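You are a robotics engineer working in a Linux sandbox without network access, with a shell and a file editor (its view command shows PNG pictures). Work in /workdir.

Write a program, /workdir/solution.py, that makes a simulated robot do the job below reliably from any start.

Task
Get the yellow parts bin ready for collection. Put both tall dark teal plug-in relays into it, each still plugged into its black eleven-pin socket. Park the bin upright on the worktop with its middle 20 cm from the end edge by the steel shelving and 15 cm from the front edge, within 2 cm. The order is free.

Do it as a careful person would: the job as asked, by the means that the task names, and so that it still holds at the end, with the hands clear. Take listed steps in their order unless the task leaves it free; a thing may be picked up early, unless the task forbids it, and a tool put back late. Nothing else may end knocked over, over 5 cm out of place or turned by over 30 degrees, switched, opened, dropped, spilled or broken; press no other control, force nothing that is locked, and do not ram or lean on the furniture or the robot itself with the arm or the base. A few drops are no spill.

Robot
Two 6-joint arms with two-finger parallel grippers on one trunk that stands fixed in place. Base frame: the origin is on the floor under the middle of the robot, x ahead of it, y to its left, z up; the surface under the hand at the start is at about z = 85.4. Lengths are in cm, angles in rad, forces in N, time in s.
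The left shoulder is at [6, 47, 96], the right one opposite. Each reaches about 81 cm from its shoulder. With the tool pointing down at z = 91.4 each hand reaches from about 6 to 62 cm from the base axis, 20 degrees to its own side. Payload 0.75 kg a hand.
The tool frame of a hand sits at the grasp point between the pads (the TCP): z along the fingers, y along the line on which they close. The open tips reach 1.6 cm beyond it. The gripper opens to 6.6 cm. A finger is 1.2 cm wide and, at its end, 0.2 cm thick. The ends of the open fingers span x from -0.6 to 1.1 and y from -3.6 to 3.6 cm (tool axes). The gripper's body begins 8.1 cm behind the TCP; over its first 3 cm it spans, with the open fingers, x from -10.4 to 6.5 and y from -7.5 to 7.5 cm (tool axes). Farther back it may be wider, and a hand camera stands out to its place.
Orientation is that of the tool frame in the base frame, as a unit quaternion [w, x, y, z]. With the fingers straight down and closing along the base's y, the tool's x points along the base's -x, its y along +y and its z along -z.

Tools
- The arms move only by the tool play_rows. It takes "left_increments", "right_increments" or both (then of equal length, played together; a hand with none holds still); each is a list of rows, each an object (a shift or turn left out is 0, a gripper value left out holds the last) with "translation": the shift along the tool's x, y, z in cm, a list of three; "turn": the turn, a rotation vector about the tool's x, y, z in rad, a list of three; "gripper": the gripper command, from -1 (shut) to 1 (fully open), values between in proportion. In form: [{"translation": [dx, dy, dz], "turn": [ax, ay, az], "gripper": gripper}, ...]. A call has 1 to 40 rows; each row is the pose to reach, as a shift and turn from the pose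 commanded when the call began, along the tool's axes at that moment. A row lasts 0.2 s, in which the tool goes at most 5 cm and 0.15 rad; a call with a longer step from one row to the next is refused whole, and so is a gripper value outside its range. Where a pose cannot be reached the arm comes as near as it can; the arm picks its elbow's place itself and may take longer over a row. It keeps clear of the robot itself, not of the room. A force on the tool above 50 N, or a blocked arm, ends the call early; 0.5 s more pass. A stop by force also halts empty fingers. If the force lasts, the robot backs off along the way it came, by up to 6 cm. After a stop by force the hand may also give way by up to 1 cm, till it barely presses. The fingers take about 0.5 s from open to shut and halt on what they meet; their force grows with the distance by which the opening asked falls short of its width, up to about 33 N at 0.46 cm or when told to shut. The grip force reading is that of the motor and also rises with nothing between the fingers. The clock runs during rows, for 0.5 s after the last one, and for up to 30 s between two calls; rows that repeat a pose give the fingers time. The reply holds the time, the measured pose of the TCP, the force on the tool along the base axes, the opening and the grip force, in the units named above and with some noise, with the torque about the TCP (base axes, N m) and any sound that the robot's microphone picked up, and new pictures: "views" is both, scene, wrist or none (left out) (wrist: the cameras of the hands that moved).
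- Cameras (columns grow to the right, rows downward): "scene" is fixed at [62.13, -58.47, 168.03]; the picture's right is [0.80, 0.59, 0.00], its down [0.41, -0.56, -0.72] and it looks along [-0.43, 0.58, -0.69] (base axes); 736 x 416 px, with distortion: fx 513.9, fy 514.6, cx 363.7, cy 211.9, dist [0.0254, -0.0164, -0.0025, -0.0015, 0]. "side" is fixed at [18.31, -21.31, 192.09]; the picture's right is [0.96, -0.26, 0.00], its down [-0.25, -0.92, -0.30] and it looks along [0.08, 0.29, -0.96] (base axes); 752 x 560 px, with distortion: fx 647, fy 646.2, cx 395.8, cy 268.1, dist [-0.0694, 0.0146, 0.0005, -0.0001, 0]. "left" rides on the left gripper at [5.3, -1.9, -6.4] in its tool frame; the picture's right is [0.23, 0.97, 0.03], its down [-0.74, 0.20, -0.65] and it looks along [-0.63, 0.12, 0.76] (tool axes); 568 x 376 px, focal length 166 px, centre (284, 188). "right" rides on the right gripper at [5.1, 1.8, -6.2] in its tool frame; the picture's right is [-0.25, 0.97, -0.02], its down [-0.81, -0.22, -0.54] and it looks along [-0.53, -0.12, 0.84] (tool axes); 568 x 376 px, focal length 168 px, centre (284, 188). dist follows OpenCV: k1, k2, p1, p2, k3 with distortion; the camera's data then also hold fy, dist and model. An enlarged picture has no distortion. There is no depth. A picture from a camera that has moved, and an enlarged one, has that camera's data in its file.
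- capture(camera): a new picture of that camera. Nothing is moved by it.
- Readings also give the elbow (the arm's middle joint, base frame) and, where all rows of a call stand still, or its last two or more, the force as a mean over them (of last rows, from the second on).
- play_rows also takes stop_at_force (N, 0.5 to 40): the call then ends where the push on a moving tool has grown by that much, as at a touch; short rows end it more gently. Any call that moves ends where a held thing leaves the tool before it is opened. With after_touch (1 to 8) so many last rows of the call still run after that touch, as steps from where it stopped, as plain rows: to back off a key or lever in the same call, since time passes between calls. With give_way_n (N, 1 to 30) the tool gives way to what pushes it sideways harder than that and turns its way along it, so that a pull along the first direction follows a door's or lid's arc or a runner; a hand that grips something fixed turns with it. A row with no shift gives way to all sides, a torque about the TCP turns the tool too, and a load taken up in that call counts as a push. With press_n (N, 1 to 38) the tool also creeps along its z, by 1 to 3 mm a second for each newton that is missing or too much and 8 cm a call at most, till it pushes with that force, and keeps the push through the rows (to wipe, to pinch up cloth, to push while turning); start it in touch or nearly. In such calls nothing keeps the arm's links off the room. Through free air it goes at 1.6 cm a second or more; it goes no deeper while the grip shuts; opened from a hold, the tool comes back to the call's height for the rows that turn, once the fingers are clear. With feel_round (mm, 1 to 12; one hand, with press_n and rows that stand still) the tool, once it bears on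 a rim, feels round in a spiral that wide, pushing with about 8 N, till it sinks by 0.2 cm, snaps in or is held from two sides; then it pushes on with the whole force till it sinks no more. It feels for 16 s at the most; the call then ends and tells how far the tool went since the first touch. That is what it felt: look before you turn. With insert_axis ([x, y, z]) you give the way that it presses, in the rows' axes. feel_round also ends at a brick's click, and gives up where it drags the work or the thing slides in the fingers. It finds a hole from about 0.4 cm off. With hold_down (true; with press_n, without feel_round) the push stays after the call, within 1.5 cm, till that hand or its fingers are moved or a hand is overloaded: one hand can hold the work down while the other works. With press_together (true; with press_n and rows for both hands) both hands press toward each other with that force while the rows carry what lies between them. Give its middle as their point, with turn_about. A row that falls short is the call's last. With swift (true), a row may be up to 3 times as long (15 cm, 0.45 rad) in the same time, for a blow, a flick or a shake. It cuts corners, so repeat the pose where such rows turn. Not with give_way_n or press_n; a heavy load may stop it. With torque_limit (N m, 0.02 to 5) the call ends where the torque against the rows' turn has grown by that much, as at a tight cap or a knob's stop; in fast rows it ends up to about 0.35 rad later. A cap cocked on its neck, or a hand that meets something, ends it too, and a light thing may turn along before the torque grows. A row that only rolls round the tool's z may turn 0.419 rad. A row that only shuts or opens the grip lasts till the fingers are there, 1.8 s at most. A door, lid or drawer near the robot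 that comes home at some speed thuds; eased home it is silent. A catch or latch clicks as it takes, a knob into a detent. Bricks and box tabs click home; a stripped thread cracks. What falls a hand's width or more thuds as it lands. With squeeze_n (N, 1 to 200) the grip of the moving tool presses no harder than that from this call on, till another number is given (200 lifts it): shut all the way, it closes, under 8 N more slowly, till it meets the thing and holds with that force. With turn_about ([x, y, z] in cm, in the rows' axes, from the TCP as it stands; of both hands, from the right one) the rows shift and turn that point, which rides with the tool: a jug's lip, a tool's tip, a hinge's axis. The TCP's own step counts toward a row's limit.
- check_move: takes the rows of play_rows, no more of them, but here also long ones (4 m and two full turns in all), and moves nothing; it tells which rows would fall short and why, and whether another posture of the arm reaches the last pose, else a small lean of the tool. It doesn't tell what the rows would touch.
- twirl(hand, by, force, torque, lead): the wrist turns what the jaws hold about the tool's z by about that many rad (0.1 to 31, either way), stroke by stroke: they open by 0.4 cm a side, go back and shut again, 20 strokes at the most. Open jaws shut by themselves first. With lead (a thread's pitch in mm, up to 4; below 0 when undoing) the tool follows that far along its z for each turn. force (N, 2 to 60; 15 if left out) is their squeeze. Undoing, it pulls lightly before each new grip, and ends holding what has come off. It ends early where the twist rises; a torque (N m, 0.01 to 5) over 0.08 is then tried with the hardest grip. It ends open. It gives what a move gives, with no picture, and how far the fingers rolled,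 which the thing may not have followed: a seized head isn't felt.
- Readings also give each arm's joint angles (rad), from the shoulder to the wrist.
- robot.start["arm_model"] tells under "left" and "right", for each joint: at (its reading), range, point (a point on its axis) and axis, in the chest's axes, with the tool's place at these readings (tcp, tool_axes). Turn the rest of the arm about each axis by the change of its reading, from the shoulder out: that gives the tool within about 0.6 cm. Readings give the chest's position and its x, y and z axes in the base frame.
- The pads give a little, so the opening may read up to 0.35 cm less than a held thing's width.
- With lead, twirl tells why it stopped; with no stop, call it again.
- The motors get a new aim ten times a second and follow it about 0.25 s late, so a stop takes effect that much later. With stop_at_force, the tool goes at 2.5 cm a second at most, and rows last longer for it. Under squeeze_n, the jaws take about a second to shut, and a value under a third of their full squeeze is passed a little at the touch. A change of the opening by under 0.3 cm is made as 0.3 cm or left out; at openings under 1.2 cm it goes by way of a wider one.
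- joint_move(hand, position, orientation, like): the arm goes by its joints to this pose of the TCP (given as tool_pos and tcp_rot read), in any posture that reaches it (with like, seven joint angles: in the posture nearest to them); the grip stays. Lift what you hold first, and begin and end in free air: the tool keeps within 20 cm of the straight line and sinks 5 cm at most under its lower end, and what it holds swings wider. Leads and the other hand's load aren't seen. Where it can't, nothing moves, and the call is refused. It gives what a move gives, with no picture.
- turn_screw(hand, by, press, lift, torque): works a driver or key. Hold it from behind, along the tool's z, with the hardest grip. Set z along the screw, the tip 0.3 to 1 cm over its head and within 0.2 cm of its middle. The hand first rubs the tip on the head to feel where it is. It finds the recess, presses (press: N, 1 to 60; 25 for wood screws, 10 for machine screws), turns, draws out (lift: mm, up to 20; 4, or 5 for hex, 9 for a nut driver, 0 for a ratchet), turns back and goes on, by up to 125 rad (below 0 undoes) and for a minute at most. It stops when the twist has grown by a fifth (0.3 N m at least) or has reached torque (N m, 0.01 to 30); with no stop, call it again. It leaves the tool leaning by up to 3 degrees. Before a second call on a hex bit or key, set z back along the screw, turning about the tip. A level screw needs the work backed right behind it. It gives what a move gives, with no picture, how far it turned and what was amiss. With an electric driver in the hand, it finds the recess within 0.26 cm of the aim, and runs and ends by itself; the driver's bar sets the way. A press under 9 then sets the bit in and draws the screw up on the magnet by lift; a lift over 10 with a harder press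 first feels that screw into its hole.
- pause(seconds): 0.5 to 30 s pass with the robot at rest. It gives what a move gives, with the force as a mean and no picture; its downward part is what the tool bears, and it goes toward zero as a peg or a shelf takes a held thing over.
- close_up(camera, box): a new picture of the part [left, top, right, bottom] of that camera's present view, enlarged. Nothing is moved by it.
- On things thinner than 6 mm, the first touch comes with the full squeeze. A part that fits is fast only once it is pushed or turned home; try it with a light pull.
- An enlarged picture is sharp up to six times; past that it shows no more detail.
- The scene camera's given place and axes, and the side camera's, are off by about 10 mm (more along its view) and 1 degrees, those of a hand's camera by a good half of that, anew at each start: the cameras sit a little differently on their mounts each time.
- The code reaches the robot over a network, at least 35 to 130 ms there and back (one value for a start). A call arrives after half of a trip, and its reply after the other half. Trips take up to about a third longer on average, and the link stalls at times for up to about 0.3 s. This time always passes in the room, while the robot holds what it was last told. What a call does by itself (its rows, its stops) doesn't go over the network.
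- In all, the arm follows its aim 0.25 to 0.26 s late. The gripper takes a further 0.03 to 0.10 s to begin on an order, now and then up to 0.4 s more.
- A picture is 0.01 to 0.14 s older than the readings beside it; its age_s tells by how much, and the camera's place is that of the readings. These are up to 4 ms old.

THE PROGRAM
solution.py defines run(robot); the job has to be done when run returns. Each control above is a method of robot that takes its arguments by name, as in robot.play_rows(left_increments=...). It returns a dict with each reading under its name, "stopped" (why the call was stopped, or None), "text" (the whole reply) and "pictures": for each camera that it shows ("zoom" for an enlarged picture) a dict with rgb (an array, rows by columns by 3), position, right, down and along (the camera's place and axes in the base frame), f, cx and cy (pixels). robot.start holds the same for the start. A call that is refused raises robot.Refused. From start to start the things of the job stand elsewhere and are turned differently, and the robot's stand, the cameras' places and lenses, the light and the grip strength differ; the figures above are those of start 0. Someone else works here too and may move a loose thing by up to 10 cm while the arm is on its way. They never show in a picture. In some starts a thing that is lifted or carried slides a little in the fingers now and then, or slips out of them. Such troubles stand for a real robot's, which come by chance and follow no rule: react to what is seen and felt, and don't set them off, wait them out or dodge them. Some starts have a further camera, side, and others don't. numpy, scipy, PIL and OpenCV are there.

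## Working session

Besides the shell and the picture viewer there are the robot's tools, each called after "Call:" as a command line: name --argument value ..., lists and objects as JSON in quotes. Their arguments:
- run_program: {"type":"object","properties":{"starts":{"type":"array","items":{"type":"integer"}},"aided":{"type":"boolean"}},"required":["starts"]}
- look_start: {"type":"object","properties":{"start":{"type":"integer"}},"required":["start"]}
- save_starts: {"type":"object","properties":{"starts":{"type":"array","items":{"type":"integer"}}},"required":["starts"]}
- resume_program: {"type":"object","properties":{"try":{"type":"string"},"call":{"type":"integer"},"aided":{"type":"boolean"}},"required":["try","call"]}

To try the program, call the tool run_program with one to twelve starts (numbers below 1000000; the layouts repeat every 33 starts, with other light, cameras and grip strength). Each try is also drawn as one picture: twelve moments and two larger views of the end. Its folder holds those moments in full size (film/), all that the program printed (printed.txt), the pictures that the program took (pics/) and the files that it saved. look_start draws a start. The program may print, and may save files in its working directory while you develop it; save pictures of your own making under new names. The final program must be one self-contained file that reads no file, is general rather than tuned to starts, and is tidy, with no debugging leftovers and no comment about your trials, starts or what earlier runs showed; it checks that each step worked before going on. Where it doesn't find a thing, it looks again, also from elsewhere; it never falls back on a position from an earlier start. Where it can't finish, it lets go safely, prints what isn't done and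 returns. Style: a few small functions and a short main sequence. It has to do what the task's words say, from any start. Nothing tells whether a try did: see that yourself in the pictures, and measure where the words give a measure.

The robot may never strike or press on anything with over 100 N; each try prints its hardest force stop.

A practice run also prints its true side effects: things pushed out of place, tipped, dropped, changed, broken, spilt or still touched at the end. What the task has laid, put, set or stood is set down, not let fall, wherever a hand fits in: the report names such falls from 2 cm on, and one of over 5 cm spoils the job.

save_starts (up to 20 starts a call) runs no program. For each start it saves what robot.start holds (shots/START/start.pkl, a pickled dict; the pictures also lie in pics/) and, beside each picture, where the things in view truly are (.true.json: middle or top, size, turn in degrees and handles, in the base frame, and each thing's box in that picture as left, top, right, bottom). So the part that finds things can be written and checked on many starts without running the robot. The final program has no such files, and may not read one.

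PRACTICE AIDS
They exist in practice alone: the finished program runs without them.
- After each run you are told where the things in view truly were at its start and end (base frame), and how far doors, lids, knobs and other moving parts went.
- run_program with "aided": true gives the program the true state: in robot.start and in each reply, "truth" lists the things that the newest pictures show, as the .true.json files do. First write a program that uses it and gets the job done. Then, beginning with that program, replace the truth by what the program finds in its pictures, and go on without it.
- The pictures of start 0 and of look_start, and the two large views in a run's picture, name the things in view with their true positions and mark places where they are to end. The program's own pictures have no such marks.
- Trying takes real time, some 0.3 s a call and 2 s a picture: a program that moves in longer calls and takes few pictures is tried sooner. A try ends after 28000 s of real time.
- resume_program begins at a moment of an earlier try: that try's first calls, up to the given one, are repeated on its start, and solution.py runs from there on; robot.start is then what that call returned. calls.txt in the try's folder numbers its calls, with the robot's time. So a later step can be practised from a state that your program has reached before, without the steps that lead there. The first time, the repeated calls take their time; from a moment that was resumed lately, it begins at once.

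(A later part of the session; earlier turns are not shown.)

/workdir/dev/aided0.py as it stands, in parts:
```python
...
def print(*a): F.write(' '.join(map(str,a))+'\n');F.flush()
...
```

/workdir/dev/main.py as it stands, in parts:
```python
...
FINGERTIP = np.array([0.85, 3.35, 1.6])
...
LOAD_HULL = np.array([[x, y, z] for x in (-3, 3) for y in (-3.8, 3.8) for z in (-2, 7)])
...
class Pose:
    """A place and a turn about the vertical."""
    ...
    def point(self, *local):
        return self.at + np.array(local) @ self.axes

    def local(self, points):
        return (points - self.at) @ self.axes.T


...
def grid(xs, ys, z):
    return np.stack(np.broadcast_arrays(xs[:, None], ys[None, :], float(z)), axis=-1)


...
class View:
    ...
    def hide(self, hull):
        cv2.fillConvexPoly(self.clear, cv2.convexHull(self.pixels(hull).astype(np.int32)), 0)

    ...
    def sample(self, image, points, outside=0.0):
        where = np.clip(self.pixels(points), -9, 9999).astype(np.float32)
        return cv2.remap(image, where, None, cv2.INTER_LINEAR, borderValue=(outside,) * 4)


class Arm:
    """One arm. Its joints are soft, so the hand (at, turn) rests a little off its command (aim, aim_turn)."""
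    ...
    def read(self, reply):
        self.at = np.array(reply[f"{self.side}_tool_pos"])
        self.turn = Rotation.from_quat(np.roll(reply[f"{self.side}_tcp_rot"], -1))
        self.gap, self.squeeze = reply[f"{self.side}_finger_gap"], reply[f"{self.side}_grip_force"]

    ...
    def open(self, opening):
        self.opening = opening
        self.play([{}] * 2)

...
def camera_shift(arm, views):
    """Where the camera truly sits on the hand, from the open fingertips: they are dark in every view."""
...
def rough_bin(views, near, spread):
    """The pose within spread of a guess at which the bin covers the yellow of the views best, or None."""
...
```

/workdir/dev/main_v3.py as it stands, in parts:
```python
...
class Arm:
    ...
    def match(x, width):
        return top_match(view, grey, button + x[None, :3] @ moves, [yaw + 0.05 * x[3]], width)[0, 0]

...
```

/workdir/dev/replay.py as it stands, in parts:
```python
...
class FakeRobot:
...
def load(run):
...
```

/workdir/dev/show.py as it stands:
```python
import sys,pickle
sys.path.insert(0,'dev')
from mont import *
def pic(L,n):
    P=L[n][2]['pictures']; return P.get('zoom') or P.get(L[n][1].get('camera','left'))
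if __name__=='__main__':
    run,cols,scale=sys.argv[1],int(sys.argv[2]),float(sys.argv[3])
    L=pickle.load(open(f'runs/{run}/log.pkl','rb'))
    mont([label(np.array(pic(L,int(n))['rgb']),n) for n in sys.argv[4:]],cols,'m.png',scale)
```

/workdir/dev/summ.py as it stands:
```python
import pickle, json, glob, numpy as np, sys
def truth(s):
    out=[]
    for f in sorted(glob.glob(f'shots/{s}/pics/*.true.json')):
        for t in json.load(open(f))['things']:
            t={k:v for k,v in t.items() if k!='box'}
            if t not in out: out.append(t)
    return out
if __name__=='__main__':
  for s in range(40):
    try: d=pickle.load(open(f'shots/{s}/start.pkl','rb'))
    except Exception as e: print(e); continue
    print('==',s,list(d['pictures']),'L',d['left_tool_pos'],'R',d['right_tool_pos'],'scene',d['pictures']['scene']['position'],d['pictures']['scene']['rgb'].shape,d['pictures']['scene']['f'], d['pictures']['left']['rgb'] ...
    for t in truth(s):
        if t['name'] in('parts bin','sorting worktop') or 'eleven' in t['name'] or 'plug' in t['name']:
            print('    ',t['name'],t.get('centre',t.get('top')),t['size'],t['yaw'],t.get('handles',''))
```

```bash
cd /workdir && for s in 45 57; do echo == $s; grep -n -E "'part|see_bin|survey|bin_has|look_into|close_in" runs/013_start$s/out.txt | sed -E "s/\('elev[^)]*\)//g" | cut -c1-160; done
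```

```text
== 45
2:      T  ('part', [48.3, 0.1, 91.8], -87.0, 0) 
16:* survey () -> (<20.9 43.4 85.1 4d>, <48.5 0.7 85.1 3d>)
18:* see_bin (V22) -> <48.3 0.6 85.1 1d>
20:* see_bin (V24) -> <48.0 0.4 85.1 1d>
26:      T ('part', [48.2, 0.4, 91.8], -87.0, 0)
27:* close_in (left) -> <48.0 0.4 85.1 1d>
29:      T ('part', [48.1, 0.8, 92.2], -87.0, 2)
31:      T ('part', [38.8, 0.0, 91.9], -84.0, 1)
33:      T ('part', [36.9, 24.3, 92.6], -85.0, 2)
35:      T ('part', [36.9, 24.2, 92.0], -86.0, 1)
37:      T ('part', [37.0, 24.3, 91.8], -86.0, 0)
42:* survey () -> (<21.2 42.1 85.2 3d>, <37.5 24.4 85.2 4d>)
44:* see_bin (V43) -> <36.8 25.1 85.2 2d>
46:      T ('part', [33.8, 18.0, 91.8], -86.0, 0)
47:      T ('part', [33.7, 17.7, 91.8], -86.0, 0)
48:* see_bin (V45) -> None
49:* close_in (left) -> None
55:* survey () -> (<21.0 42.3 85.2 4d>, <33.9 18.2 85.2 4d>)
57:* see_bin (V55) -> <33.6 18.5 85.2 1d>
59:* see_bin (V57) -> <33.2 18.2 85.2 1d>
66:      T ('part', [33.7, 17.8, 91.8], -86.0, 0)
67:* close_in (left) -> <33.2 18.2 85.2 1d>
69:      T ('part', [33.4, 18.1, 92.0], -86.0, 1)
71:      T ('part', [36.7, 23.2, 92.0], -87.0, 1)
73:      T ('part', [37.2, 22.9, 91.8], -87.0, 0)
79:* survey () -> (<21.2 42.1 85.2 3d>, <37.7 23.1 85.2 3d>)
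96:* close_in (right) -> <32.9 -24.0 91.4 96d>
119:* see_bin (V102) -> <37.5 23.2 85.3 1d>
120:* look_into_bin () -> (0.00, <42.1 23.3 89.3 1d>)
130:* close_in (left) -> <34.5 -0.1 91.3 89d>
136:* see_bin (V115) -> <43.0 23.6 85.3 1d>
137:* bin_has_moved () -> True
170:* see_bin (V134) -> <37.4 23.2 85.3 1d>
171:* look_into_bin () -> (0.20, <42.0 23.2 89.4 1d>)
182:* see_bin (V142) -> <37.4 23.2 85.4 1d>
183:* look_into_bin () -> (0.00, <42.0 23.2 89.4 1d>)
194:* close_in (left) -> <34.5 -0.3 91.3 91d>
201:* see_bin (V155) -> <41.4 23.6 85.4 1d>
202:* bin_has_moved () -> False
233:* see_bin (V172) -> <37.5 23.2 85.4 1d>
234:* look_into_bin () -> (23.88, <33.1 23.2 89.5 1d>)
251:* close_in (right) -> <32.9 -28.2 91.3 95d>
278:* see_bin (V202) -> <37.4 23.3 85.5 1d>
279:* look_into_bin () -> (23.76, <33.0 23.2 89.5 1d>)
285:* close_in (left) -> None
291:* see_bin (V212) -> <37.3 23.2 85.5 1d>
292:* look_into_bin () -> (23.44, <32.9 23.2 89.5 1d>)
303:* see_bin (V220) -> <37.3 23.2 85.5 1d>
304:* look_into_bin () -> (23.24, <32.9 23.2 89.6 1d>)
315:* close_in (left) -> <34.3 -0.4 91.2 90d>
322:* see_bin (V233) -> <37.8 23.5 85.5 2d>
323:* bin_has_moved () -> False
356:* see_bin (V251) -> <37.4 23.2 85.5 1d>
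357:* look_into_bin () -> (42.00, <37.2 23.2 89.6 1d>)
361:* survey () -> (<21.3 42.1 85.2 3d>, <37.7 23.0 85.2 3d>)
== 57
2:      T  ('part', [40.2, 14.4, 90.6], -91.0, 0) 
14:* survey () -> (<24.0 44.1 83.9 -1d>, <40.5 14.0 83.9 -1d>)
16:* see_bin (V20) -> <40.6 14.7 83.9 -5d>
18:      T ('part', [42.4, 19.9, 90.6], -91.0, 0)
19:      T ('part', [42.4, 20.0, 90.6], -91.0, 0)
20:* see_bin (V22) -> <43.0 19.7 84.0 -5d>
23:* see_bin (V25) -> <42.8 20.4 84.0 -5d>
25:* see_bin (V27) -> <42.9 20.2 84.0 -6d>
32:      T ('part', [42.4, 20.1, 90.6], -91.0, 0)
33:* close_in (left) -> <42.9 20.2 84.0 -6d>
35:      T ('part', [42.2, 20.4, 90.8], -91.0, 1)
37:      T ('part', [38.9, 20.6, 90.6], -84.0, 0)
39:      T ('part', [38.2, 23.2, 90.6], -85.0, 0)
41:      T ('part', [38.2, 23.3, 90.7], -85.0, 0)
43:      T ('part', [38.2, 23.3, 90.6], -85.0, 0)
48:* survey () -> (<24.1 44.4 83.9 -1d>, <38.5 23.0 83.9 3d>)
50:* see_bin (V47) -> <38.7 23.9 83.9 0d>
52:* see_bin (V49) -> <38.6 23.7 83.9 -1d>
59:      T ('part', [38.2, 23.5, 90.7], -85.0, 0)
60:* close_in (left) -> <38.6 23.7 83.9 -1d>
62:      T ('part', [37.9, 23.8, 90.8], -85.0, 1)
64:      T ('part', [38.0, 24.6, 90.8], -89.0, 1)
66:      T ('part', [38.3, 24.6, 90.6], -89.0, 0)
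72:* survey () -> (<24.0 44.1 83.7 -2d>, <38.5 23.9 83.7 -0d>)
90:* close_in (right) -> <29.8 -21.0 90.5 88d>
117:* see_bin (V97) -> <39.3 24.3 83.8 -2d>
118:* look_into_bin () -> (0.40, <43.9 24.2 87.9 -2d>)
130:* close_in (left) -> <34.5 -1.0 89.9 81d>
136:* see_bin (V111) -> <45.8 24.6 83.9 -3d>
137:* bin_has_moved () -> True
170:* see_bin (V130) -> <39.2 24.4 83.9 -3d>
171:* look_into_bin () -> (0.32, <43.8 24.2 87.9 -3d>)
182:* see_bin (V138) -> <39.2 24.4 84.0 -3d>
183:* look_into_bin () -> (0.40, <43.8 24.2 88.0 -3d>)
194:* close_in (left) -> <34.7 -1.3 90.0 83d>
201:* see_bin (V151) -> <37.7 25.0 84.0 -3d>
202:* bin_has_moved () -> False
231:* see_bin (V167) -> <39.1 24.4 84.0 -2d>
232:* look_into_bin () -> (19.48, <34.7 24.6 88.1 -2d>)
247:* close_in (right) -> <29.6 -25.3 90.5 88d>
272:* see_bin (V194) -> <39.1 24.4 84.1 -3d>
273:* look_into_bin () -> (19.20, <34.7 24.6 88.1 -3d>)
284:* close_in (left) -> <34.3 -1.3 90.1 81d>
290:* see_bin (V207) -> <39.0 24.4 84.1 -3d>
291:* look_into_bin () -> (19.48, <34.6 24.6 88.2 -3d>)
302:* see_bin (V215) -> <39.0 24.6 84.2 -3d>
303:* look_into_bin () -> (19.36, <34.6 24.8 88.2 -3d>)
307:* survey () -> (<24.1 44.2 83.7 -2d>, <38.5 24.1 83.7 -1d>)
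309:* see_bin (V223) -> <38.9 25.4 83.7 -4d>
311:* see_bin (V225) -> <38.8 25.4 83.7 -6d>
318:      T  ('part', [38.3, 24.9, 90.8], -89.0, 1)
319:* close_in (left) -> <38.8 25.4 83.7 -6d>
321:      T  ('part', [37.8, 25.2, 90.8], -90.0, 1)
323:      T  ('part', [38.3, 31.7, 90.7], -91.0, 0)
325:      T  ('part', [38.3, 32.0, 91.0], -91.0, 3)
327:      T  ('part', [38.3, 31.7, 90.6], -91.0, 0)
332:* survey () -> (<24.1 45.0 84.0 -2d>, <38.7 32.1 84.0 -3d>)
334:* see_bin (V244) -> <39.3 31.9 84.1 -4d>
335:* look_into_bin () -> (23.96, <34.9 32.2 88.1 -4d>)
350:* close_in (left) -> <36.1 11.3 87.3 80d L>
358:* see_bin (V261) -> <39.0 31.9 84.1 -5d>
359:* look_into_bin () -> (24.08, <34.6 32.2 88.2 -5d>)
368:* see_bin (V267) -> <38.9 31.9 84.2 -5d>
369:* look_into_bin () -> (24.16, <34.5 32.3 88.2 -5d>)
384:* close_in (left) -> <35.8 12.1 87.3 80d L>
390:* see_bin (V282) -> <39.1 31.9 84.2 -5d>
391:* bin_has_moved () -> False
422:* see_bin (V299) -> <38.9 31.8 84.3 -4d>
423:* look_into_bin () -> (51.32, <41.5 31.6 88.3 -4d>)
427:* survey () -> (<24.2 44.6 84.1 -1d>, <38.7 31.9 84.1 -3d>)
429:* see_bin (V307) -> <38.4 32.6 84.1 -6d>
431:* see_bin (V309) -> <38.4 32.3 84.1 -7d>
437:      T  ('part', [38.3, 31.8, 90.6], -91.0, 0) 
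438:* close_in (left) -> <38.4 32.3 84.1 -7d>
440:      T  ('part', [38.0, 32.0, 90.7], -91.0, 1) 
442:      T  ('part', [38.1, 25.0, 90.8], -89.0, 2) 
444:      T  ('part', [38.1, 24.6, 90.6], -90.0, 0) 
451:* survey () -> (<23.9 43.7 83.9 -1d>, <38.3 24.0 83.9 -0d>)
```

```bash
cd /workdir && cat dev/show2.py dev/replay.py dev/common.py | head -120; python3 dev/show2.py 2 1.2 013_start45:115,155 013_start57:111,151
```

```text
import sys,pickle
sys.path.insert(0,'dev')
from show import *
ims=[]
for spec in sys.argv[3:]:
    run,ns=spec.split(':'); L=pickle.load(open(f'runs/{run}/log.pkl','rb'))
    ims+=[label(np.array(pic(L,int(n))['rgb']),run.split('start')[1]+':'+n) for n in ns.split(',')]
mont(ims,int(sys.argv[1]),'m.png',float(sys.argv[2]))
import sys,pickle,re
sys.path.insert(0,'dev')
from common import *
from main import *
class FakeRobot:
    def __init__(s,start): s.start=start
def load(run):
    L=pickle.load(open(f'runs/{run}/log.pkl','rb')); out=open(f'runs/{run}/out.txt').read()
    R=FakeRobot(L[0][2]); arms={s:Arm(R,s) for s in('left','right')}
    for s,v in re.findall(r'camera_shift \((\w+).*-> \[(.*)\]',out): arms[s].camera_shift=np.array(v.split(),float)
    V={}; T={}; cur={}
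    for n,(name,k,r) in enumerate(L):
        for s,a in arms.items():
            if s+'_tool_pos' in r: a.read(r)
        T[n]=r.get('truth')
        if name in('capture','close_up'):
            V[n]=View(r['pictures']['zoom' if name=='close_up' else k['camera']],arms[k['camera']]); V[n].side=k["camera"]; V[n].turn=arms[k["camera"]].turn; V[n].n=n
    return L,V,T,out
def draw(im,view,pts,col,k=1):
    for p in view.pixels(np.array(pts)): cv2.circle(im,(int(round((p[0]+.5)*k-.5)),int(round((p[1]+.5)*k-.5))),1,col,-1)
import sys; sys.path.insert(0,'dev'); sys.path.insert(0,'.')
from summ import *
from mont import *
np.set_printoptions(precision=2,suppress=True,linewidth=200)
def true_bench(T):
    w=[t for t in T if t['name']=='sorting worktop'][0]
    S=[t['centre'] for t in T if t['name']=='eleven-pin relay socket']
    d=np.mean(S,0)[:2]-w['top'][:2]
    a=np.arctan2(d[1],d[0])-np.radians(160.6)
    U=np.array([np.cos(a),np.sin(a),0]);V=np.array([-U[1],U[0],0])
    return np.array(w['top'])-30.1*U+75.25*V,a
def true_bin(T):
    b=[t for t in T if t['name']=='parts bin'][0]
    return np.array(b['centre'])-[0,0,6.27],np.radians(b['yaw']+90)
```

View /workdir/m.png

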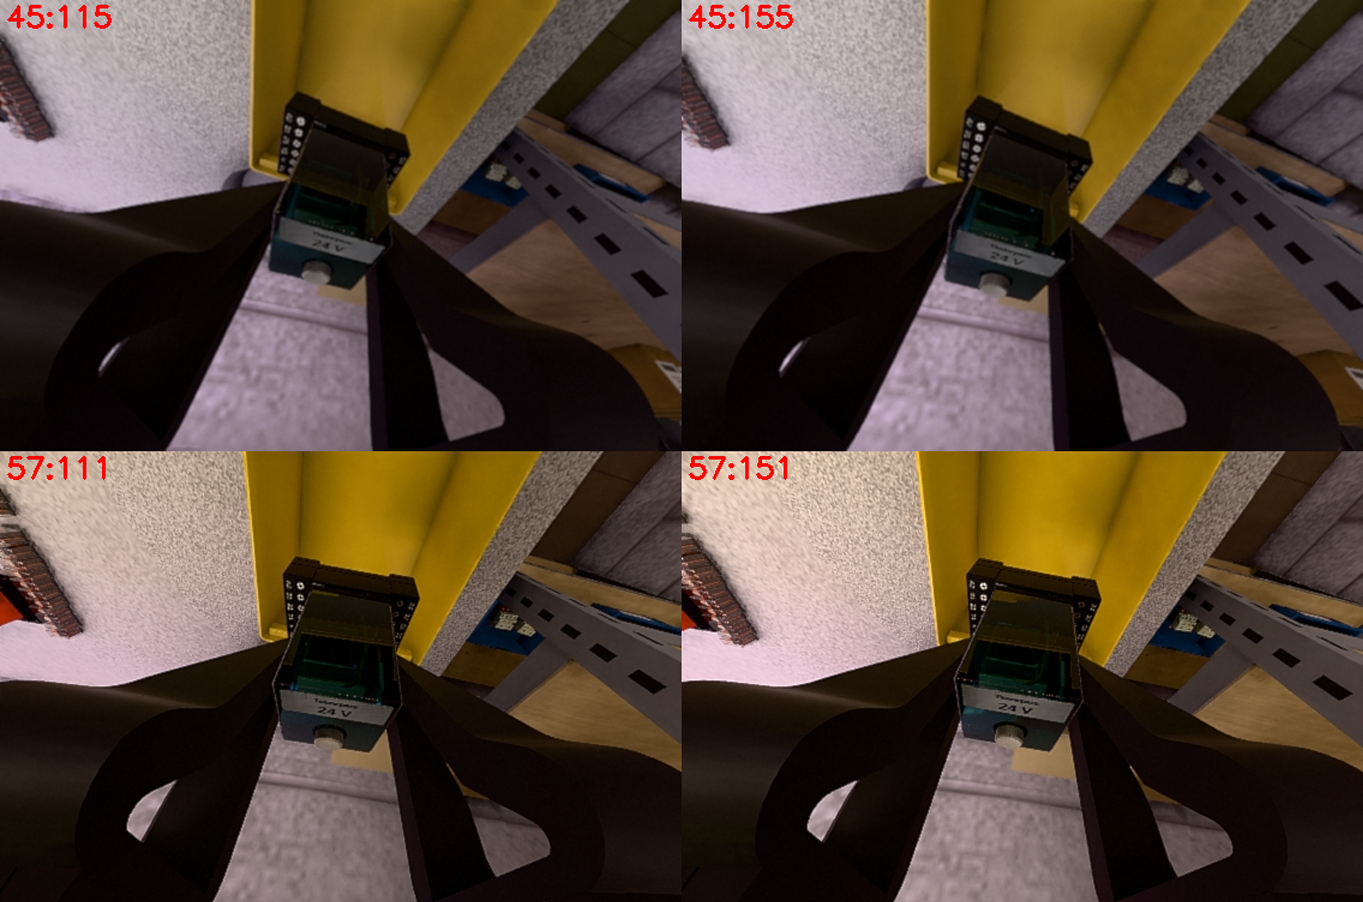

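```bash
cd /workdir && cat > dev/t40.py <<'E'
import sys,glob
sys.path.insert(0,'dev')
from replay import *
from multiprocessing import Pool
def one(d):
    run=d.split('/')[1]; res=[]
    L,V,T,out=load(run); lines=out.split('\n'); last=None
    for i,l in enumerate(lines):
        m=re.match(r'\* see_bin \(V(\d+)\) -> (.*)',l)
        if not m: continue
        p=None if m[2]=='None' else (lambda v:Pose(v[:3],np.radians(v[3])))([float(x) for x in m[2].strip('<>d').split()])
        if i+1<len(lines) and 'bin_has_moved' in lines[i+1]:
            v=V[int(m[1])]; v.hide(v.hand+v.turn.apply(LOAD_HULL))
            s='%s %s hand %.1f fit %s |'%(run,m[1],last.local(v.hand)[0],p and last.local(p.at)[:2].round(1))
            for off in((0,0),(6,0),(-6,0),(0,4),(0,-4)):
                g=Pose(last.point(-off[0],-off[1],0),last.yaw); r=rough_bin([v],g,12)
                s+=' %s'%(r and (g.local(r.at)[:2].round(1).tolist()+[round(r.yaw-g.yaw,2)]*(off==(0,0))))
            res.append(s)
        elif p: last=p
    return res
with Pool(4) as P:
    for r in P.map(one,sorted(glob.glob('runs/01[23]_*'))): print('\n'.join(r))
E
python3 dev/t40.py
```

```text
012_start18 144 hand 4.9 fit [0.  0.1] | [0.0, 0.0, 0.0] [0.0, 0.0] [0.0, 0.0] [0.5, 4.0] [-4.0, -3.5]
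012_start18 232 hand -4.3 fit [0.  0.5] | [0.0, 0.5, 0.03] [0.0, 0.0] [-6.0, 0.5] [0.0, 4.5] [0.0, -3.5]
012_start21 123 hand 4.9 fit [ 1.  -0.4] | [0.0, -0.5, 0.0] [0.0, -0.5] [-0.5, -0.5] [-4.0, 3.5] [2.0, -4.5]
012_start21 209 hand -4.5 fit [-0.2 -0.2] | [-0.5, -0.5, -0.03] [5.5, -0.5] [-6.5, -0.5] [-0.5, 3.5] [-0.5, -4.5]
012_start27 80 hand 3.5 fit [1.  0.1] | [0.0, 0.0, 0.0] [0.4, 0.6] [0.0, 0.0] [4.0, 4.0] [-1.6, -3.7]
012_start27 137 hand -3.9 fit [0. 0.] | [-0.5, -0.1, -0.03] [0.0, 0.0] [-8.6, -0.0] [-1.5, 3.8] [-1.0, -4.2]
012_start28 86 hand 4.8 fit [-3.  -0.8] | [-3.0, -0.7, -0.04] [0.6, -1.0] [-7.0, -0.9] [1.8, 3.1] [2.3, -4.9]
012_start28 155 hand -4.6 fit [-0.2 -0.2] | [-0.5, -0.0, 0.0] [5.5, -0.2] [-6.5, -0.3] [-0.2, 4.0] [-0.3, -4.0]
012_start41 114 hand 4.6 fit [0.9 0.4] | [1.0, 0.6, -0.01] [0.5, 0.5] [0.5, 0.5] [1.6, 4.7] [-2.7, -3.3]
012_start41 170 hand -4.3 fit [-0.1 -0.1] | [-0.5, -0.1, 0.0] [-0.5, -0.1] [-6.0, -0.1] [-5.9, 3.9] [-10.1, -4.1]
012_start47 78 hand 4.8 fit [ 1.  -0.2] | [1.5, -0.2, 0.0] [0.5, -0.1] [0.4, -0.5] [-3.6, 3.9] [1.6, -4.2]
012_start47 137 hand -4.3 fit [0. 0.] | [0.0, 0.0, 0.0] [6.0, -0.1] [-6.0, 0.1] [-0.1, 4.0] [0.1, -4.0]
013_start43 77 hand 4.8 fit [0.9 0.1] | [-0.0, 0.5, 0.0] [-0.0, 0.5] [-0.0, 0.5] [-1.2, 4.5] [5.1, -3.8]
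013_start43 134 hand -4.2 fit [0.2 0. ] | [-0.0, 0.5, 0.0] [-0.0, 0.5] [-6.0, 0.3] [-0.2, 4.5] [-0.9, -3.5]
013_start45 115 hand 4.9 fit [5.5 0.3] | [4.0, 0.4, -0.01] [1.0, 1.0] [0.0, 0.0] [0.6, 4.5] [-2.6, -3.5]
013_start45 155 hand 4.9 fit [4.  0.3] | [-2.5, 0.5, 0.01] [0.0, 0.5] [0.0, 0.5] [-1.9, 4.5] [0.9, -3.5]
013_start45 233 hand -4.2 fit [0.5 0.3] | [0.5, 0.5, 0.03] [6.5, 0.4] [-5.5, 0.6] [0.1, 4.0] [0.4, -3.5]
013_start48 79 hand 4.7 fit [-0.  -0.1] | [0.0, 0.0, -0.03] [0.0, 0.0] [-0.0, -0.5] [-2.2, 3.7] [-1.3, -3.9]
013_start48 138 hand -4.1 fit [-0.  -0.2] | [0.0, 0.0, 0.0] [0.0, 0.0] [-4.5, -0.2] [0.8, 4.0] [-2.8, -4.3]
013_start50 170 hand 4.4 fit [-2.5  0.4] | [-4.0, 0.7, -0.06] [0.6, 1.0] [0.0, 0.0] [0.7, 4.5] [-2.7, -3.4]
013_start50 230 hand -4.3 fit [ 0.3 -0.3] | [0.5, -0.0, -0.03] [6.0, -0.3] [-5.5, -0.2] [0.2, 4.0] [0.3, -4.0]
013_start52 84 hand 4.9 fit [ 1.  -0.5] | [1.0, -0.6, 0.0] [1.0, -0.6] [-0.0, -0.5] [-4.7, 3.4] [-0.4, -4.5]
013_start52 146 hand -4.2 fit [-0.4  0.1] | [-0.5, 0.0, 0.03] [5.5, 0.0] [-6.5, 0.1] [-0.6, 4.1] [-0.8, -3.9]
013_start53 131 hand 4.5 fit [-4.   0.3] | [-2.5, 0.6, -0.03] [0.0, 0.5] [-2.5, 0.1] [2.2, 4.4] [2.4, -3.6]
013_start53 208 hand -4.2 fit [-0.2 -0.1] | [0.0, 0.0, 0.03] [6.0, -0.2] [-6.0, -0.3] [-0.4, 3.5] [-0.1, -4.0]
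013_start56 80 hand 4.8 fit [2.5 0.5] | [2.5, 0.7, -0.04] [8.5, 0.6] [-0.0, 0.5] [2.2, 4.7] [-1.8, -3.1]
013_start56 140 hand -4.1 fit [0.2 0.2] | [-0.0, 0.5, -0.01] [6.4, 1.0] [-6.1, 0.6] [0.2, 4.5] [0.2, -3.5]
013_start57 111 hand 4.9 fit [6.5 0.5] | [5.5, 0.7, -0.07] [2.9, 1.6] [-0.5, 0.5] [-5.2, 5.8] [0.6, -3.0]
013_start57 151 hand 4.7 fit [-1.5  0.5] | [-1.1, 0.9, -0.01] [-0.0, 0.5] [-0.6, 1.0] [4.8, 4.8] [-1.8, -3.1]
013_start57 282 hand -4.3 fit [0.2 0. ] | [0.5, 0.0, 0.0] [6.1, -0.5] [-5.5, 0.0] [0.1, 4.0] [0.3, -4.0]
013_start58 132 hand 4.5 fit [0.9 0.1] | [3.5, 0.2, -0.03] [2.5, 0.6] [1.0, 0.1] [-1.2, 4.4] [-0.8, -3.5]
013_start58 188 hand -4.1 fit [-0.   0.2] | [-0.0, 0.5, -0.01] [6.5, 0.8] [-5.5, 0.7] [0.3, 4.5] [0.2, -3.5]
013_start59 99 hand 4.9 fit [-1.5 -0.2] | [0.6, -0.4, 0.0] [1.1, -0.4] [0.0, 0.0] [5.1, 3.6] [-1.5, -4.2]
013_start59 156 hand -4.1 fit [-0.2 -0.3] | [-0.4, -0.6, 0.01] [5.6, -0.3] [-6.5, -0.3] [-0.4, 3.5] [-0.4, -4.6]
```

```bash
cd /workdir && sed -n 276,312p runs/013_start45/out.txt | cut -c1-170; echo; head -24 runs/013_start53/out.txt | cut -c1-170; python3 dev/show2.py 4 0.6 013_start53:2,4,6,8 013_start45:204,206,208,210 2>&1 | tail -3
```

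```text
   200 302.8 r [23.79, -31.19, 112.92] gap 6.6 0.0 Fz 7.0
   201 305.1 l [38.51, 23.4, 112.31] gap 6.6 0.1 Fz -11.8
* see_bin (V202) -> <37.4 23.3 85.5 1d>
* look_into_bin () -> (23.76, <33.0 23.2 89.5 1d>)
   203 309.6 l [34.6, -0.33, 104.33] gap 6.6 0.0 Fz -10.2
* see_relays (V204) -> (<34.5 -0.0 91.5 89d>)
   205 311.8 l [34.47, 0.08, 94.7] gap 6.6 0.0 Fz 2.6
* see_relays (V206) -> (<34.3 -0.3 91.3 88d>)
   207 313.6 l [34.53, -0.04, 94.23] gap 6.6 0.0 Fz 4.3
* close_in (left) -> None
   208 314.5 l [34.5, -0.03, 94.12] gap 6.6 0.0 Fz 4.6
   209 315.6 l [34.45, -0.11, 98.1] gap 6.6 0.1 Fz -7.9
   210 317.0 l [34.49, -0.14, 104.23] gap 6.6 0.0 Fz -11.5
* move_relay () -> None
   211 321.5 l [38.91, 23.01, 111.07] gap 6.6 0.0 Fz -3.7
* see_bin (V212) -> <37.3 23.2 85.5 1d>
* look_into_bin () -> (23.44, <32.9 23.2 89.5 1d>)
   213 324.2 l [24.2, 31.05, 111.53] gap 6.6 0.1 Fz 9.2
   214 327.3 r [35.19, -9.68, 112.54] gap 6.6 0.0 Fz -17.7
* lying_candidate (V215) -> (0.00, <14.5 -29.0 88.5 -180d L>)
* see_relays (V215) -> (<35.8 -2.1 90.9 92d>)
   216 331.9 r [23.86, -31.27, 112.86] gap 6.6 0.0 Fz 6.4
   217 335.2 l [32.65, 6.89, 110.12] gap 6.6 0.1 Fz -16.3
* lying_candidate (V218) -> (0.00, <9.5 -21.0 88.5 -180d L>)
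* see_relays (V218) -> (<34.1 -0.1 91.6 90d>)
* find_relay () -> <34.1 -0.1 91.6 90d>
   219 339.1 l [38.8, 22.94, 111.32] gap 6.6 0.0 Fz 8.7
* see_bin (V220) -> <37.3 23.2 85.5 1d>
* look_into_bin () -> (23.24, <32.9 23.2 89.6 1d>)
   221 343.8 l [34.2, 0.13, 103.83] gap 6.6 0.1 Fz -10.9
* see_relays (V222) -> (<34.5 -0.0 91.5 90d>)
   223 345.9 l [34.41, 0.03, 95.59] gap 6.6 0.0 Fz 4.0
* see_relays (V224) -> (<34.3 -0.4 91.2 90d>)
   225 347.7 l [34.51, -0.08, 94.65] gap 6.6 0.0 Fz 4.9
   226 348.8 l [34.46, -0.1, 93.6] gap 6.6 0.1 Fz 5.1
   227 350.0 l [34.48, -0.29, 92.59] gap 6.6 0.1 Fz 7.0
   228 351.1 l [34.36, -0.28, 91.32] gap 6.6 0.1 Fz 5.3

   1 2.4 r [23.93, -31.09, 112.47] gap 6.59 0.0 Fz 5.1
      T ('elev', [32.1, -17.7, 85.8], -87.0, 0) ('part', [35.1, 18.4, 90.9], -86.0, 0) ('elev', [32.3, -21.8, 85.8], -87.0, 0)
   2 4.0 l [26.96, 14.19, 115.13] gap 6.59 0.0 Fz -13.7
   4 6.0 l [27.26, 25.46, 116.65] gap 6.59 0.1 Fz 11.3
* camera_shift (left) -> None
   6 8.3 l [31.6, 22.1, 114.04] gap 6.59 0.2 Fz -10.2
* camera_shift (left) -> None
   8 11.2 r [36.0, -14.12, 109.9] gap 6.59 0.1 Fz -11.9
   10 13.1 r [30.39, -11.46, 109.69] gap 6.59 0.1 Fz 8.6
* camera_shift (right) -> [ 0.67 -0.03 -0.38]
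   12 15.0 l [24.36, 25.72, 115.64] gap 6.59 0.1 Fz 8.7
   14 17.7 r [24.26, -30.68, 112.01] gap 6.59 0.1 Fz 6.4
   15 19.6 l [25.02, 36.8, 112.09] gap 6.59 0.1 Fz 10.4
   17 21.7 l [24.73, 23.99, 112.19] gap 6.59 0.0 Fz -10.1
   19 24.1 l [24.93, 6.98, 112.28] gap 6.59 0.0 Fz -16.1
* survey () -> (<19.9 46.8 85.5 4d>, <34.8 18.2 85.5 4d>)
   21 27.6 l [34.51, 25.16, 110.07] gap 6.59 0.2 Fz 8.6
* see_bin (V22) -> <34.3 18.3 85.5 1d>
   23 29.4 l [34.18, 25.46, 102.23] gap 6.59 0.0 Fz 4.9
      T ('part', [39.2, 22.5, 90.9], -86.0, 0)
      T ('part', [39.2, 22.6, 90.9], -86.0, 0)
* see_bin (V24) -> <38.9 21.9 85.5 2d>
   25 30.8 l [34.16, 25.47, 103.95] gap 6.59 0.1 Fz -8.9
      T ('part', [40.1, 23.4, 90.9], -86.0, 0)
    ims+=[label(np.array(pic(L,int(n))['rgb']),run.split('start')[1]+':'+n) for n in ns.split(',')]
                         ~~~~~~~~~~~~~^^^^^^^
TypeError: 'NoneType' object is not subscriptable
```

```bash
cd /workdir && cat > dev/t41.py <<'E'
import sys,glob,pickle,numpy as np
first=[];later=[]
for d in sorted(glob.glob('runs/01[123]_*')):
    try: L=pickle.load(open(d+'/log.pkl','rb'))
    except Exception: continue
    prev=False; f=[];l=[]
    for n,(name,k,r) in enumerate(L):
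        isl=False
        if name=='play_rows' and 'press_n' not in k:
            h='left' if 'left_increments' in k else 'right'
            t=np.array(k[h+'_increments'][-1].get('translation',[0,0,0]))
            if abs(np.linalg.norm(t)-1.5)<1e-3 and t[2]>1:
                isl=True
                p=[x for _,_,x in L[:n] if h+'_tool_pos' in x][-1]
                m=np.linalg.norm(np.subtract(r[h+'_tool_pos'],p[h+'_tool_pos']))
                (l if prev else f).append(round(m,2))
        prev=isl
    print(d[5:],'first',sorted(f)[:4],'later',sorted(l)[:4])
E
python3 dev/t41.py | sed 's/np.float64//g'; python3 dev/show2.py 2 1 013_start53:3,5,7
```

```text
011_start13 first [(1.06), (1.23), (1.48), (1.49)] later [(1.02), (1.08), (1.09), (1.17)]
011_start18 first [(0.8), (1.06), (1.07), (1.08)] later [(0.84), (0.89), (0.94), (1.04)]
011_start2 first [(0.65), (1.04), (1.16), (1.25)] later [(1.02), (1.04), (1.07), (1.11)]
011_start21 first [(0.6), (0.8), (0.93), (1.05)] later [(0.16), (0.76), (0.86), (0.88)]
011_start22 first [(0.94), (1.35), (1.37), (1.38)] later [(0.84), (0.96), (1.03), (1.09)]
011_start27 first [(1.51), (1.52)] later [(1.41), (1.49), (1.5), (1.59)]
011_start28 first [(0.9), (0.96), (1.14), (1.16)] later [(0.81), (0.83), (0.85), (0.96)]
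011_start31 first [(1.0), (1.06), (1.21), (1.46)] later [(0.9), (0.99), (1.07), (1.11)]
012_start18 first [(0.62), (1.05), (1.13), (1.16)] later [(0.89), (0.93), (1.04), (1.05)]
012_start21 first [(0.85), (1.1), (1.14), (1.14)] later [(1.04), (1.13), (1.18), (1.19)]
012_start27 first [(1.12), (1.4), (1.42), (1.48)] later [(0.85), (1.02), (1.17), (1.23)]
012_start28 first [(1.0), (1.01), (1.07), (1.41)] later [(0.87), (1.1), (1.13), (1.14)]
012_start41 first [(1.05), (1.3), (1.46), (1.48)] later [(0.86), (1.1), (1.13), (1.16)]
012_start47 first [(1.1), (1.14), (1.21), (1.47)] later [(0.96), (1.01), (1.06), (1.09)]
013_start43 first [(1.08), (1.17), (1.2), (1.31)] later [(0.79), (0.89), (1.05), (1.07)]
013_start45 first [(0.49), (0.95), (1.07), (1.11)] later [(0.72), (0.86), (0.96), (0.97)]
013_start48 first [(1.35), (1.42), (1.42), (1.48)] later [(0.98), (1.03), (1.08), (1.09)]
013_start50 first [(0.81), (0.98), (1.01), (1.01)] later [(0.85), (0.96), (0.97), (0.98)]
013_start52 first [(0.65), (0.99), (1.12), (1.31)] later [(0.61), (0.9), (0.97), (1.03)]
013_start53 first [(1.01), (1.15), (1.39), (1.47)] later [(0.83), (1.04), (1.04), (1.11)]
013_start56 first [(1.0), (1.11), (1.35), (1.45)] later [(0.84), (0.95), (1.01), (1.04)]
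013_start57 first [(0.94), (1.16), (1.24), (1.24)] later [(0.69), (0.89), (0.99), (1.02)]
013_start58 first [(1.09), (1.39), (1.42), (1.43)] later [(0.88), (0.92), (0.94), (0.94)]
013_start59 first [(1.11), (1.36), (1.41), (1.43)] later [(0.96), (0.96), (1.03), (1.06)]
```

View /workdir/m.png

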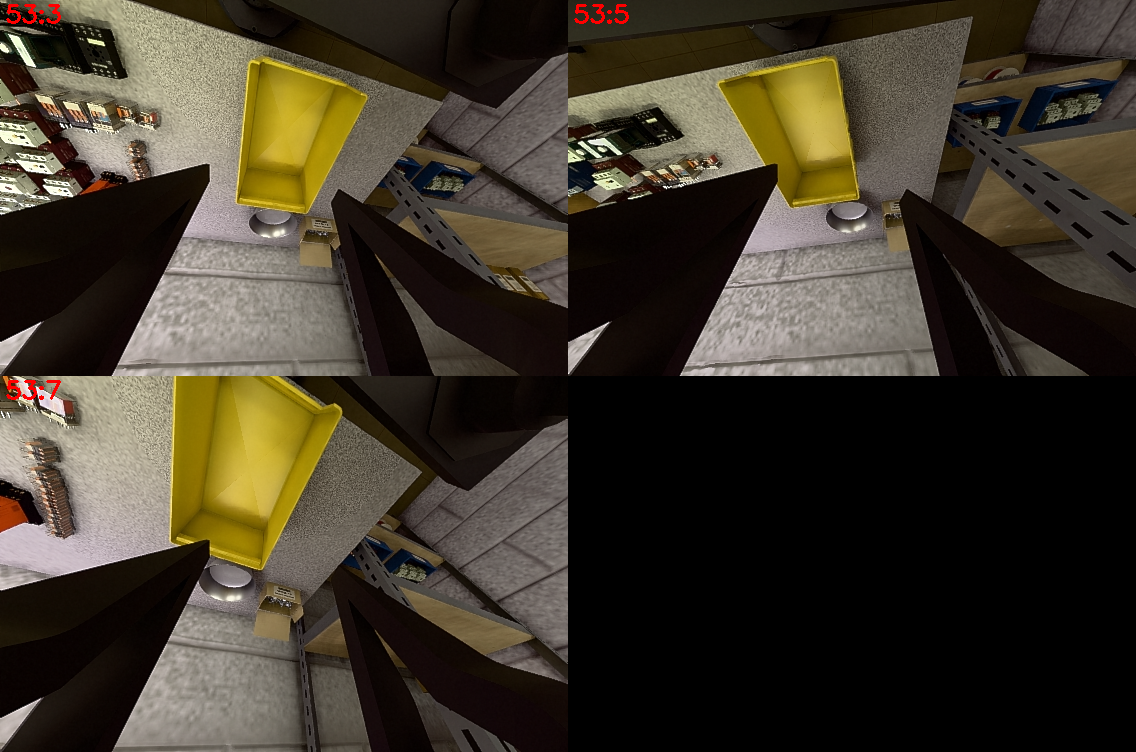

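```bash
cd /workdir && cat > dev/t42.py <<'E'
import sys,glob
sys.path.insert(0,'dev')
from replay import *
import main
from PIL import Image
L,V,T,out=load('013_start53')
R=FakeRobot(L[0][2]); arm=Arm(R,'left'); ims=[]
for ns in ((3,5),(3,5,7),(3,5,20)):
    arm.read(L[ns[-1]-1][2]); views=[arm.first_view]+[V[n] for n in ns]
    print(ns,camera_shift(arm,views))
    plane = grid(np.arange(-4, 4, 0.04), np.arange(-8, 8, 0.04), FINGERTIP[2])
    b=np.max([v.rgb.max(-1) for v in views],0)
    s=views[-1].sample(b, arm.at + plane @ arm.turn.as_matrix().T, 255)
    ims.append(np.hstack([s,(s>=75)*255]))
Image.fromarray(np.vstack(ims).astype(np.uint8)).save('m.png')
E
python3 dev/t42.py; grep -h "camera_shift" runs/01[123]_*/out.txt | sort | uniq -c | sort -rn | head -60
```

```text
(3, 5) None
(3, 5, 7) None
(3, 5, 20) [-0.3   0.47  0.91]
      2 * camera_shift (right) -> [-0.13  0.48 -0.31]
      2 * camera_shift (left) -> [-0.12  0.43  0.71]
      2 * camera_shift (left) -> [ 0.09 -0.06 -0.17]
      2 * camera_shift (left) -> None
      1 * camera_shift (right) -> [0.58 0.12 0.65]
      1 * camera_shift (right) -> [0.37 0.19 0.39]
      1 * camera_shift (right) -> [0.19 0.49 0.41]
      1 * camera_shift (right) -> [-1.5  -1.18  0.84]
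      1 * camera_shift (right) -> [-0.87 -0.66  0.88]
      1 * camera_shift (right) -> [-0.37 -0.72  0.12]
      1 * camera_shift (right) -> [-0.29 -0.73  0.12]
      1 * camera_shift (right) -> [-0.06  0.31  0.02]
      1 * camera_shift (right) -> [-0.04  0.3  -0.02]
      1 * camera_shift (right) -> [ 0.7  -0.13 -0.8 ]
      1 * camera_shift (right) -> [ 0.69 -0.18 -0.8 ]
      1 * camera_shift (right) -> [ 0.67 -0.77 -0.16]
      1 * camera_shift (right) -> [ 0.67 -0.03 -0.38]
      1 * camera_shift (right) -> [ 0.65 -0.05 -0.48]
      1 * camera_shift (right) -> [ 0.54 -0.28  0.02]
      1 * camera_shift (right) -> [ 0.51 -0.27  0.07]
      1 * camera_shift (right) -> [ 0.34 -0.7  -0.02]
      1 * camera_shift (right) -> [ 0.34 -0.54  0.29]
      1 * camera_shift (right) -> [ 0.34 -0.    0.02]
      1 * camera_shift (right) -> [ 0.32 -0.58  0.29]
      1 * camera_shift (right) -> [ 0.22 -0.23 -0.22]
      1 * camera_shift (right) -> [ 0.04  0.16 -0.27]
      1 * camera_shift (left) -> [0.08 0.   0.02]
      1 * camera_shift (left) -> [0.03 0.34 0.21]
      1 * camera_shift (left) -> [-0.84  0.58  1.01]
      1 * camera_shift (left) -> [-0.82  0.58  1.01]
      1 * camera_shift (left) -> [-0.73 -0.23 -0.23]
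      1 * camera_shift (left) -> [-0.4  -0.08  0.7 ]
      1 * camera_shift (left) -> [-0.33  0.45  0.49]
      1 * camera_shift (left) -> [-0.32 -0.01  0.07]
      1 * camera_shift (left) -> [-0.18 -0.16  0.3 ]
      1 * camera_shift (left) -> [-0.07  0.18 -0.37]
      1 * camera_shift (left) -> [-0.01 -0.01  0.54]
      1 * camera_shift (left) -> [ 0.64  0.12 -0.16]
      1 * camera_shift (left) -> [ 0.48 -0.31 -0.46]
      1 * camera_shift (left) -> [ 0.43 -0.21  0.07]
      1 * camera_shift (left) -> [ 0.35 -0.13 -0.07]
      1 * camera_shift (left) -> [ 0.24  0.04 -0.49]
      1 * camera_shift (left) -> [ 0.16 -0.2  -0.31]
      1 * camera_shift (left) -> [ 0.1  -0.02 -0.02]
      1 * camera_shift (left) -> [ 0.06  0.21 -0.12]
```

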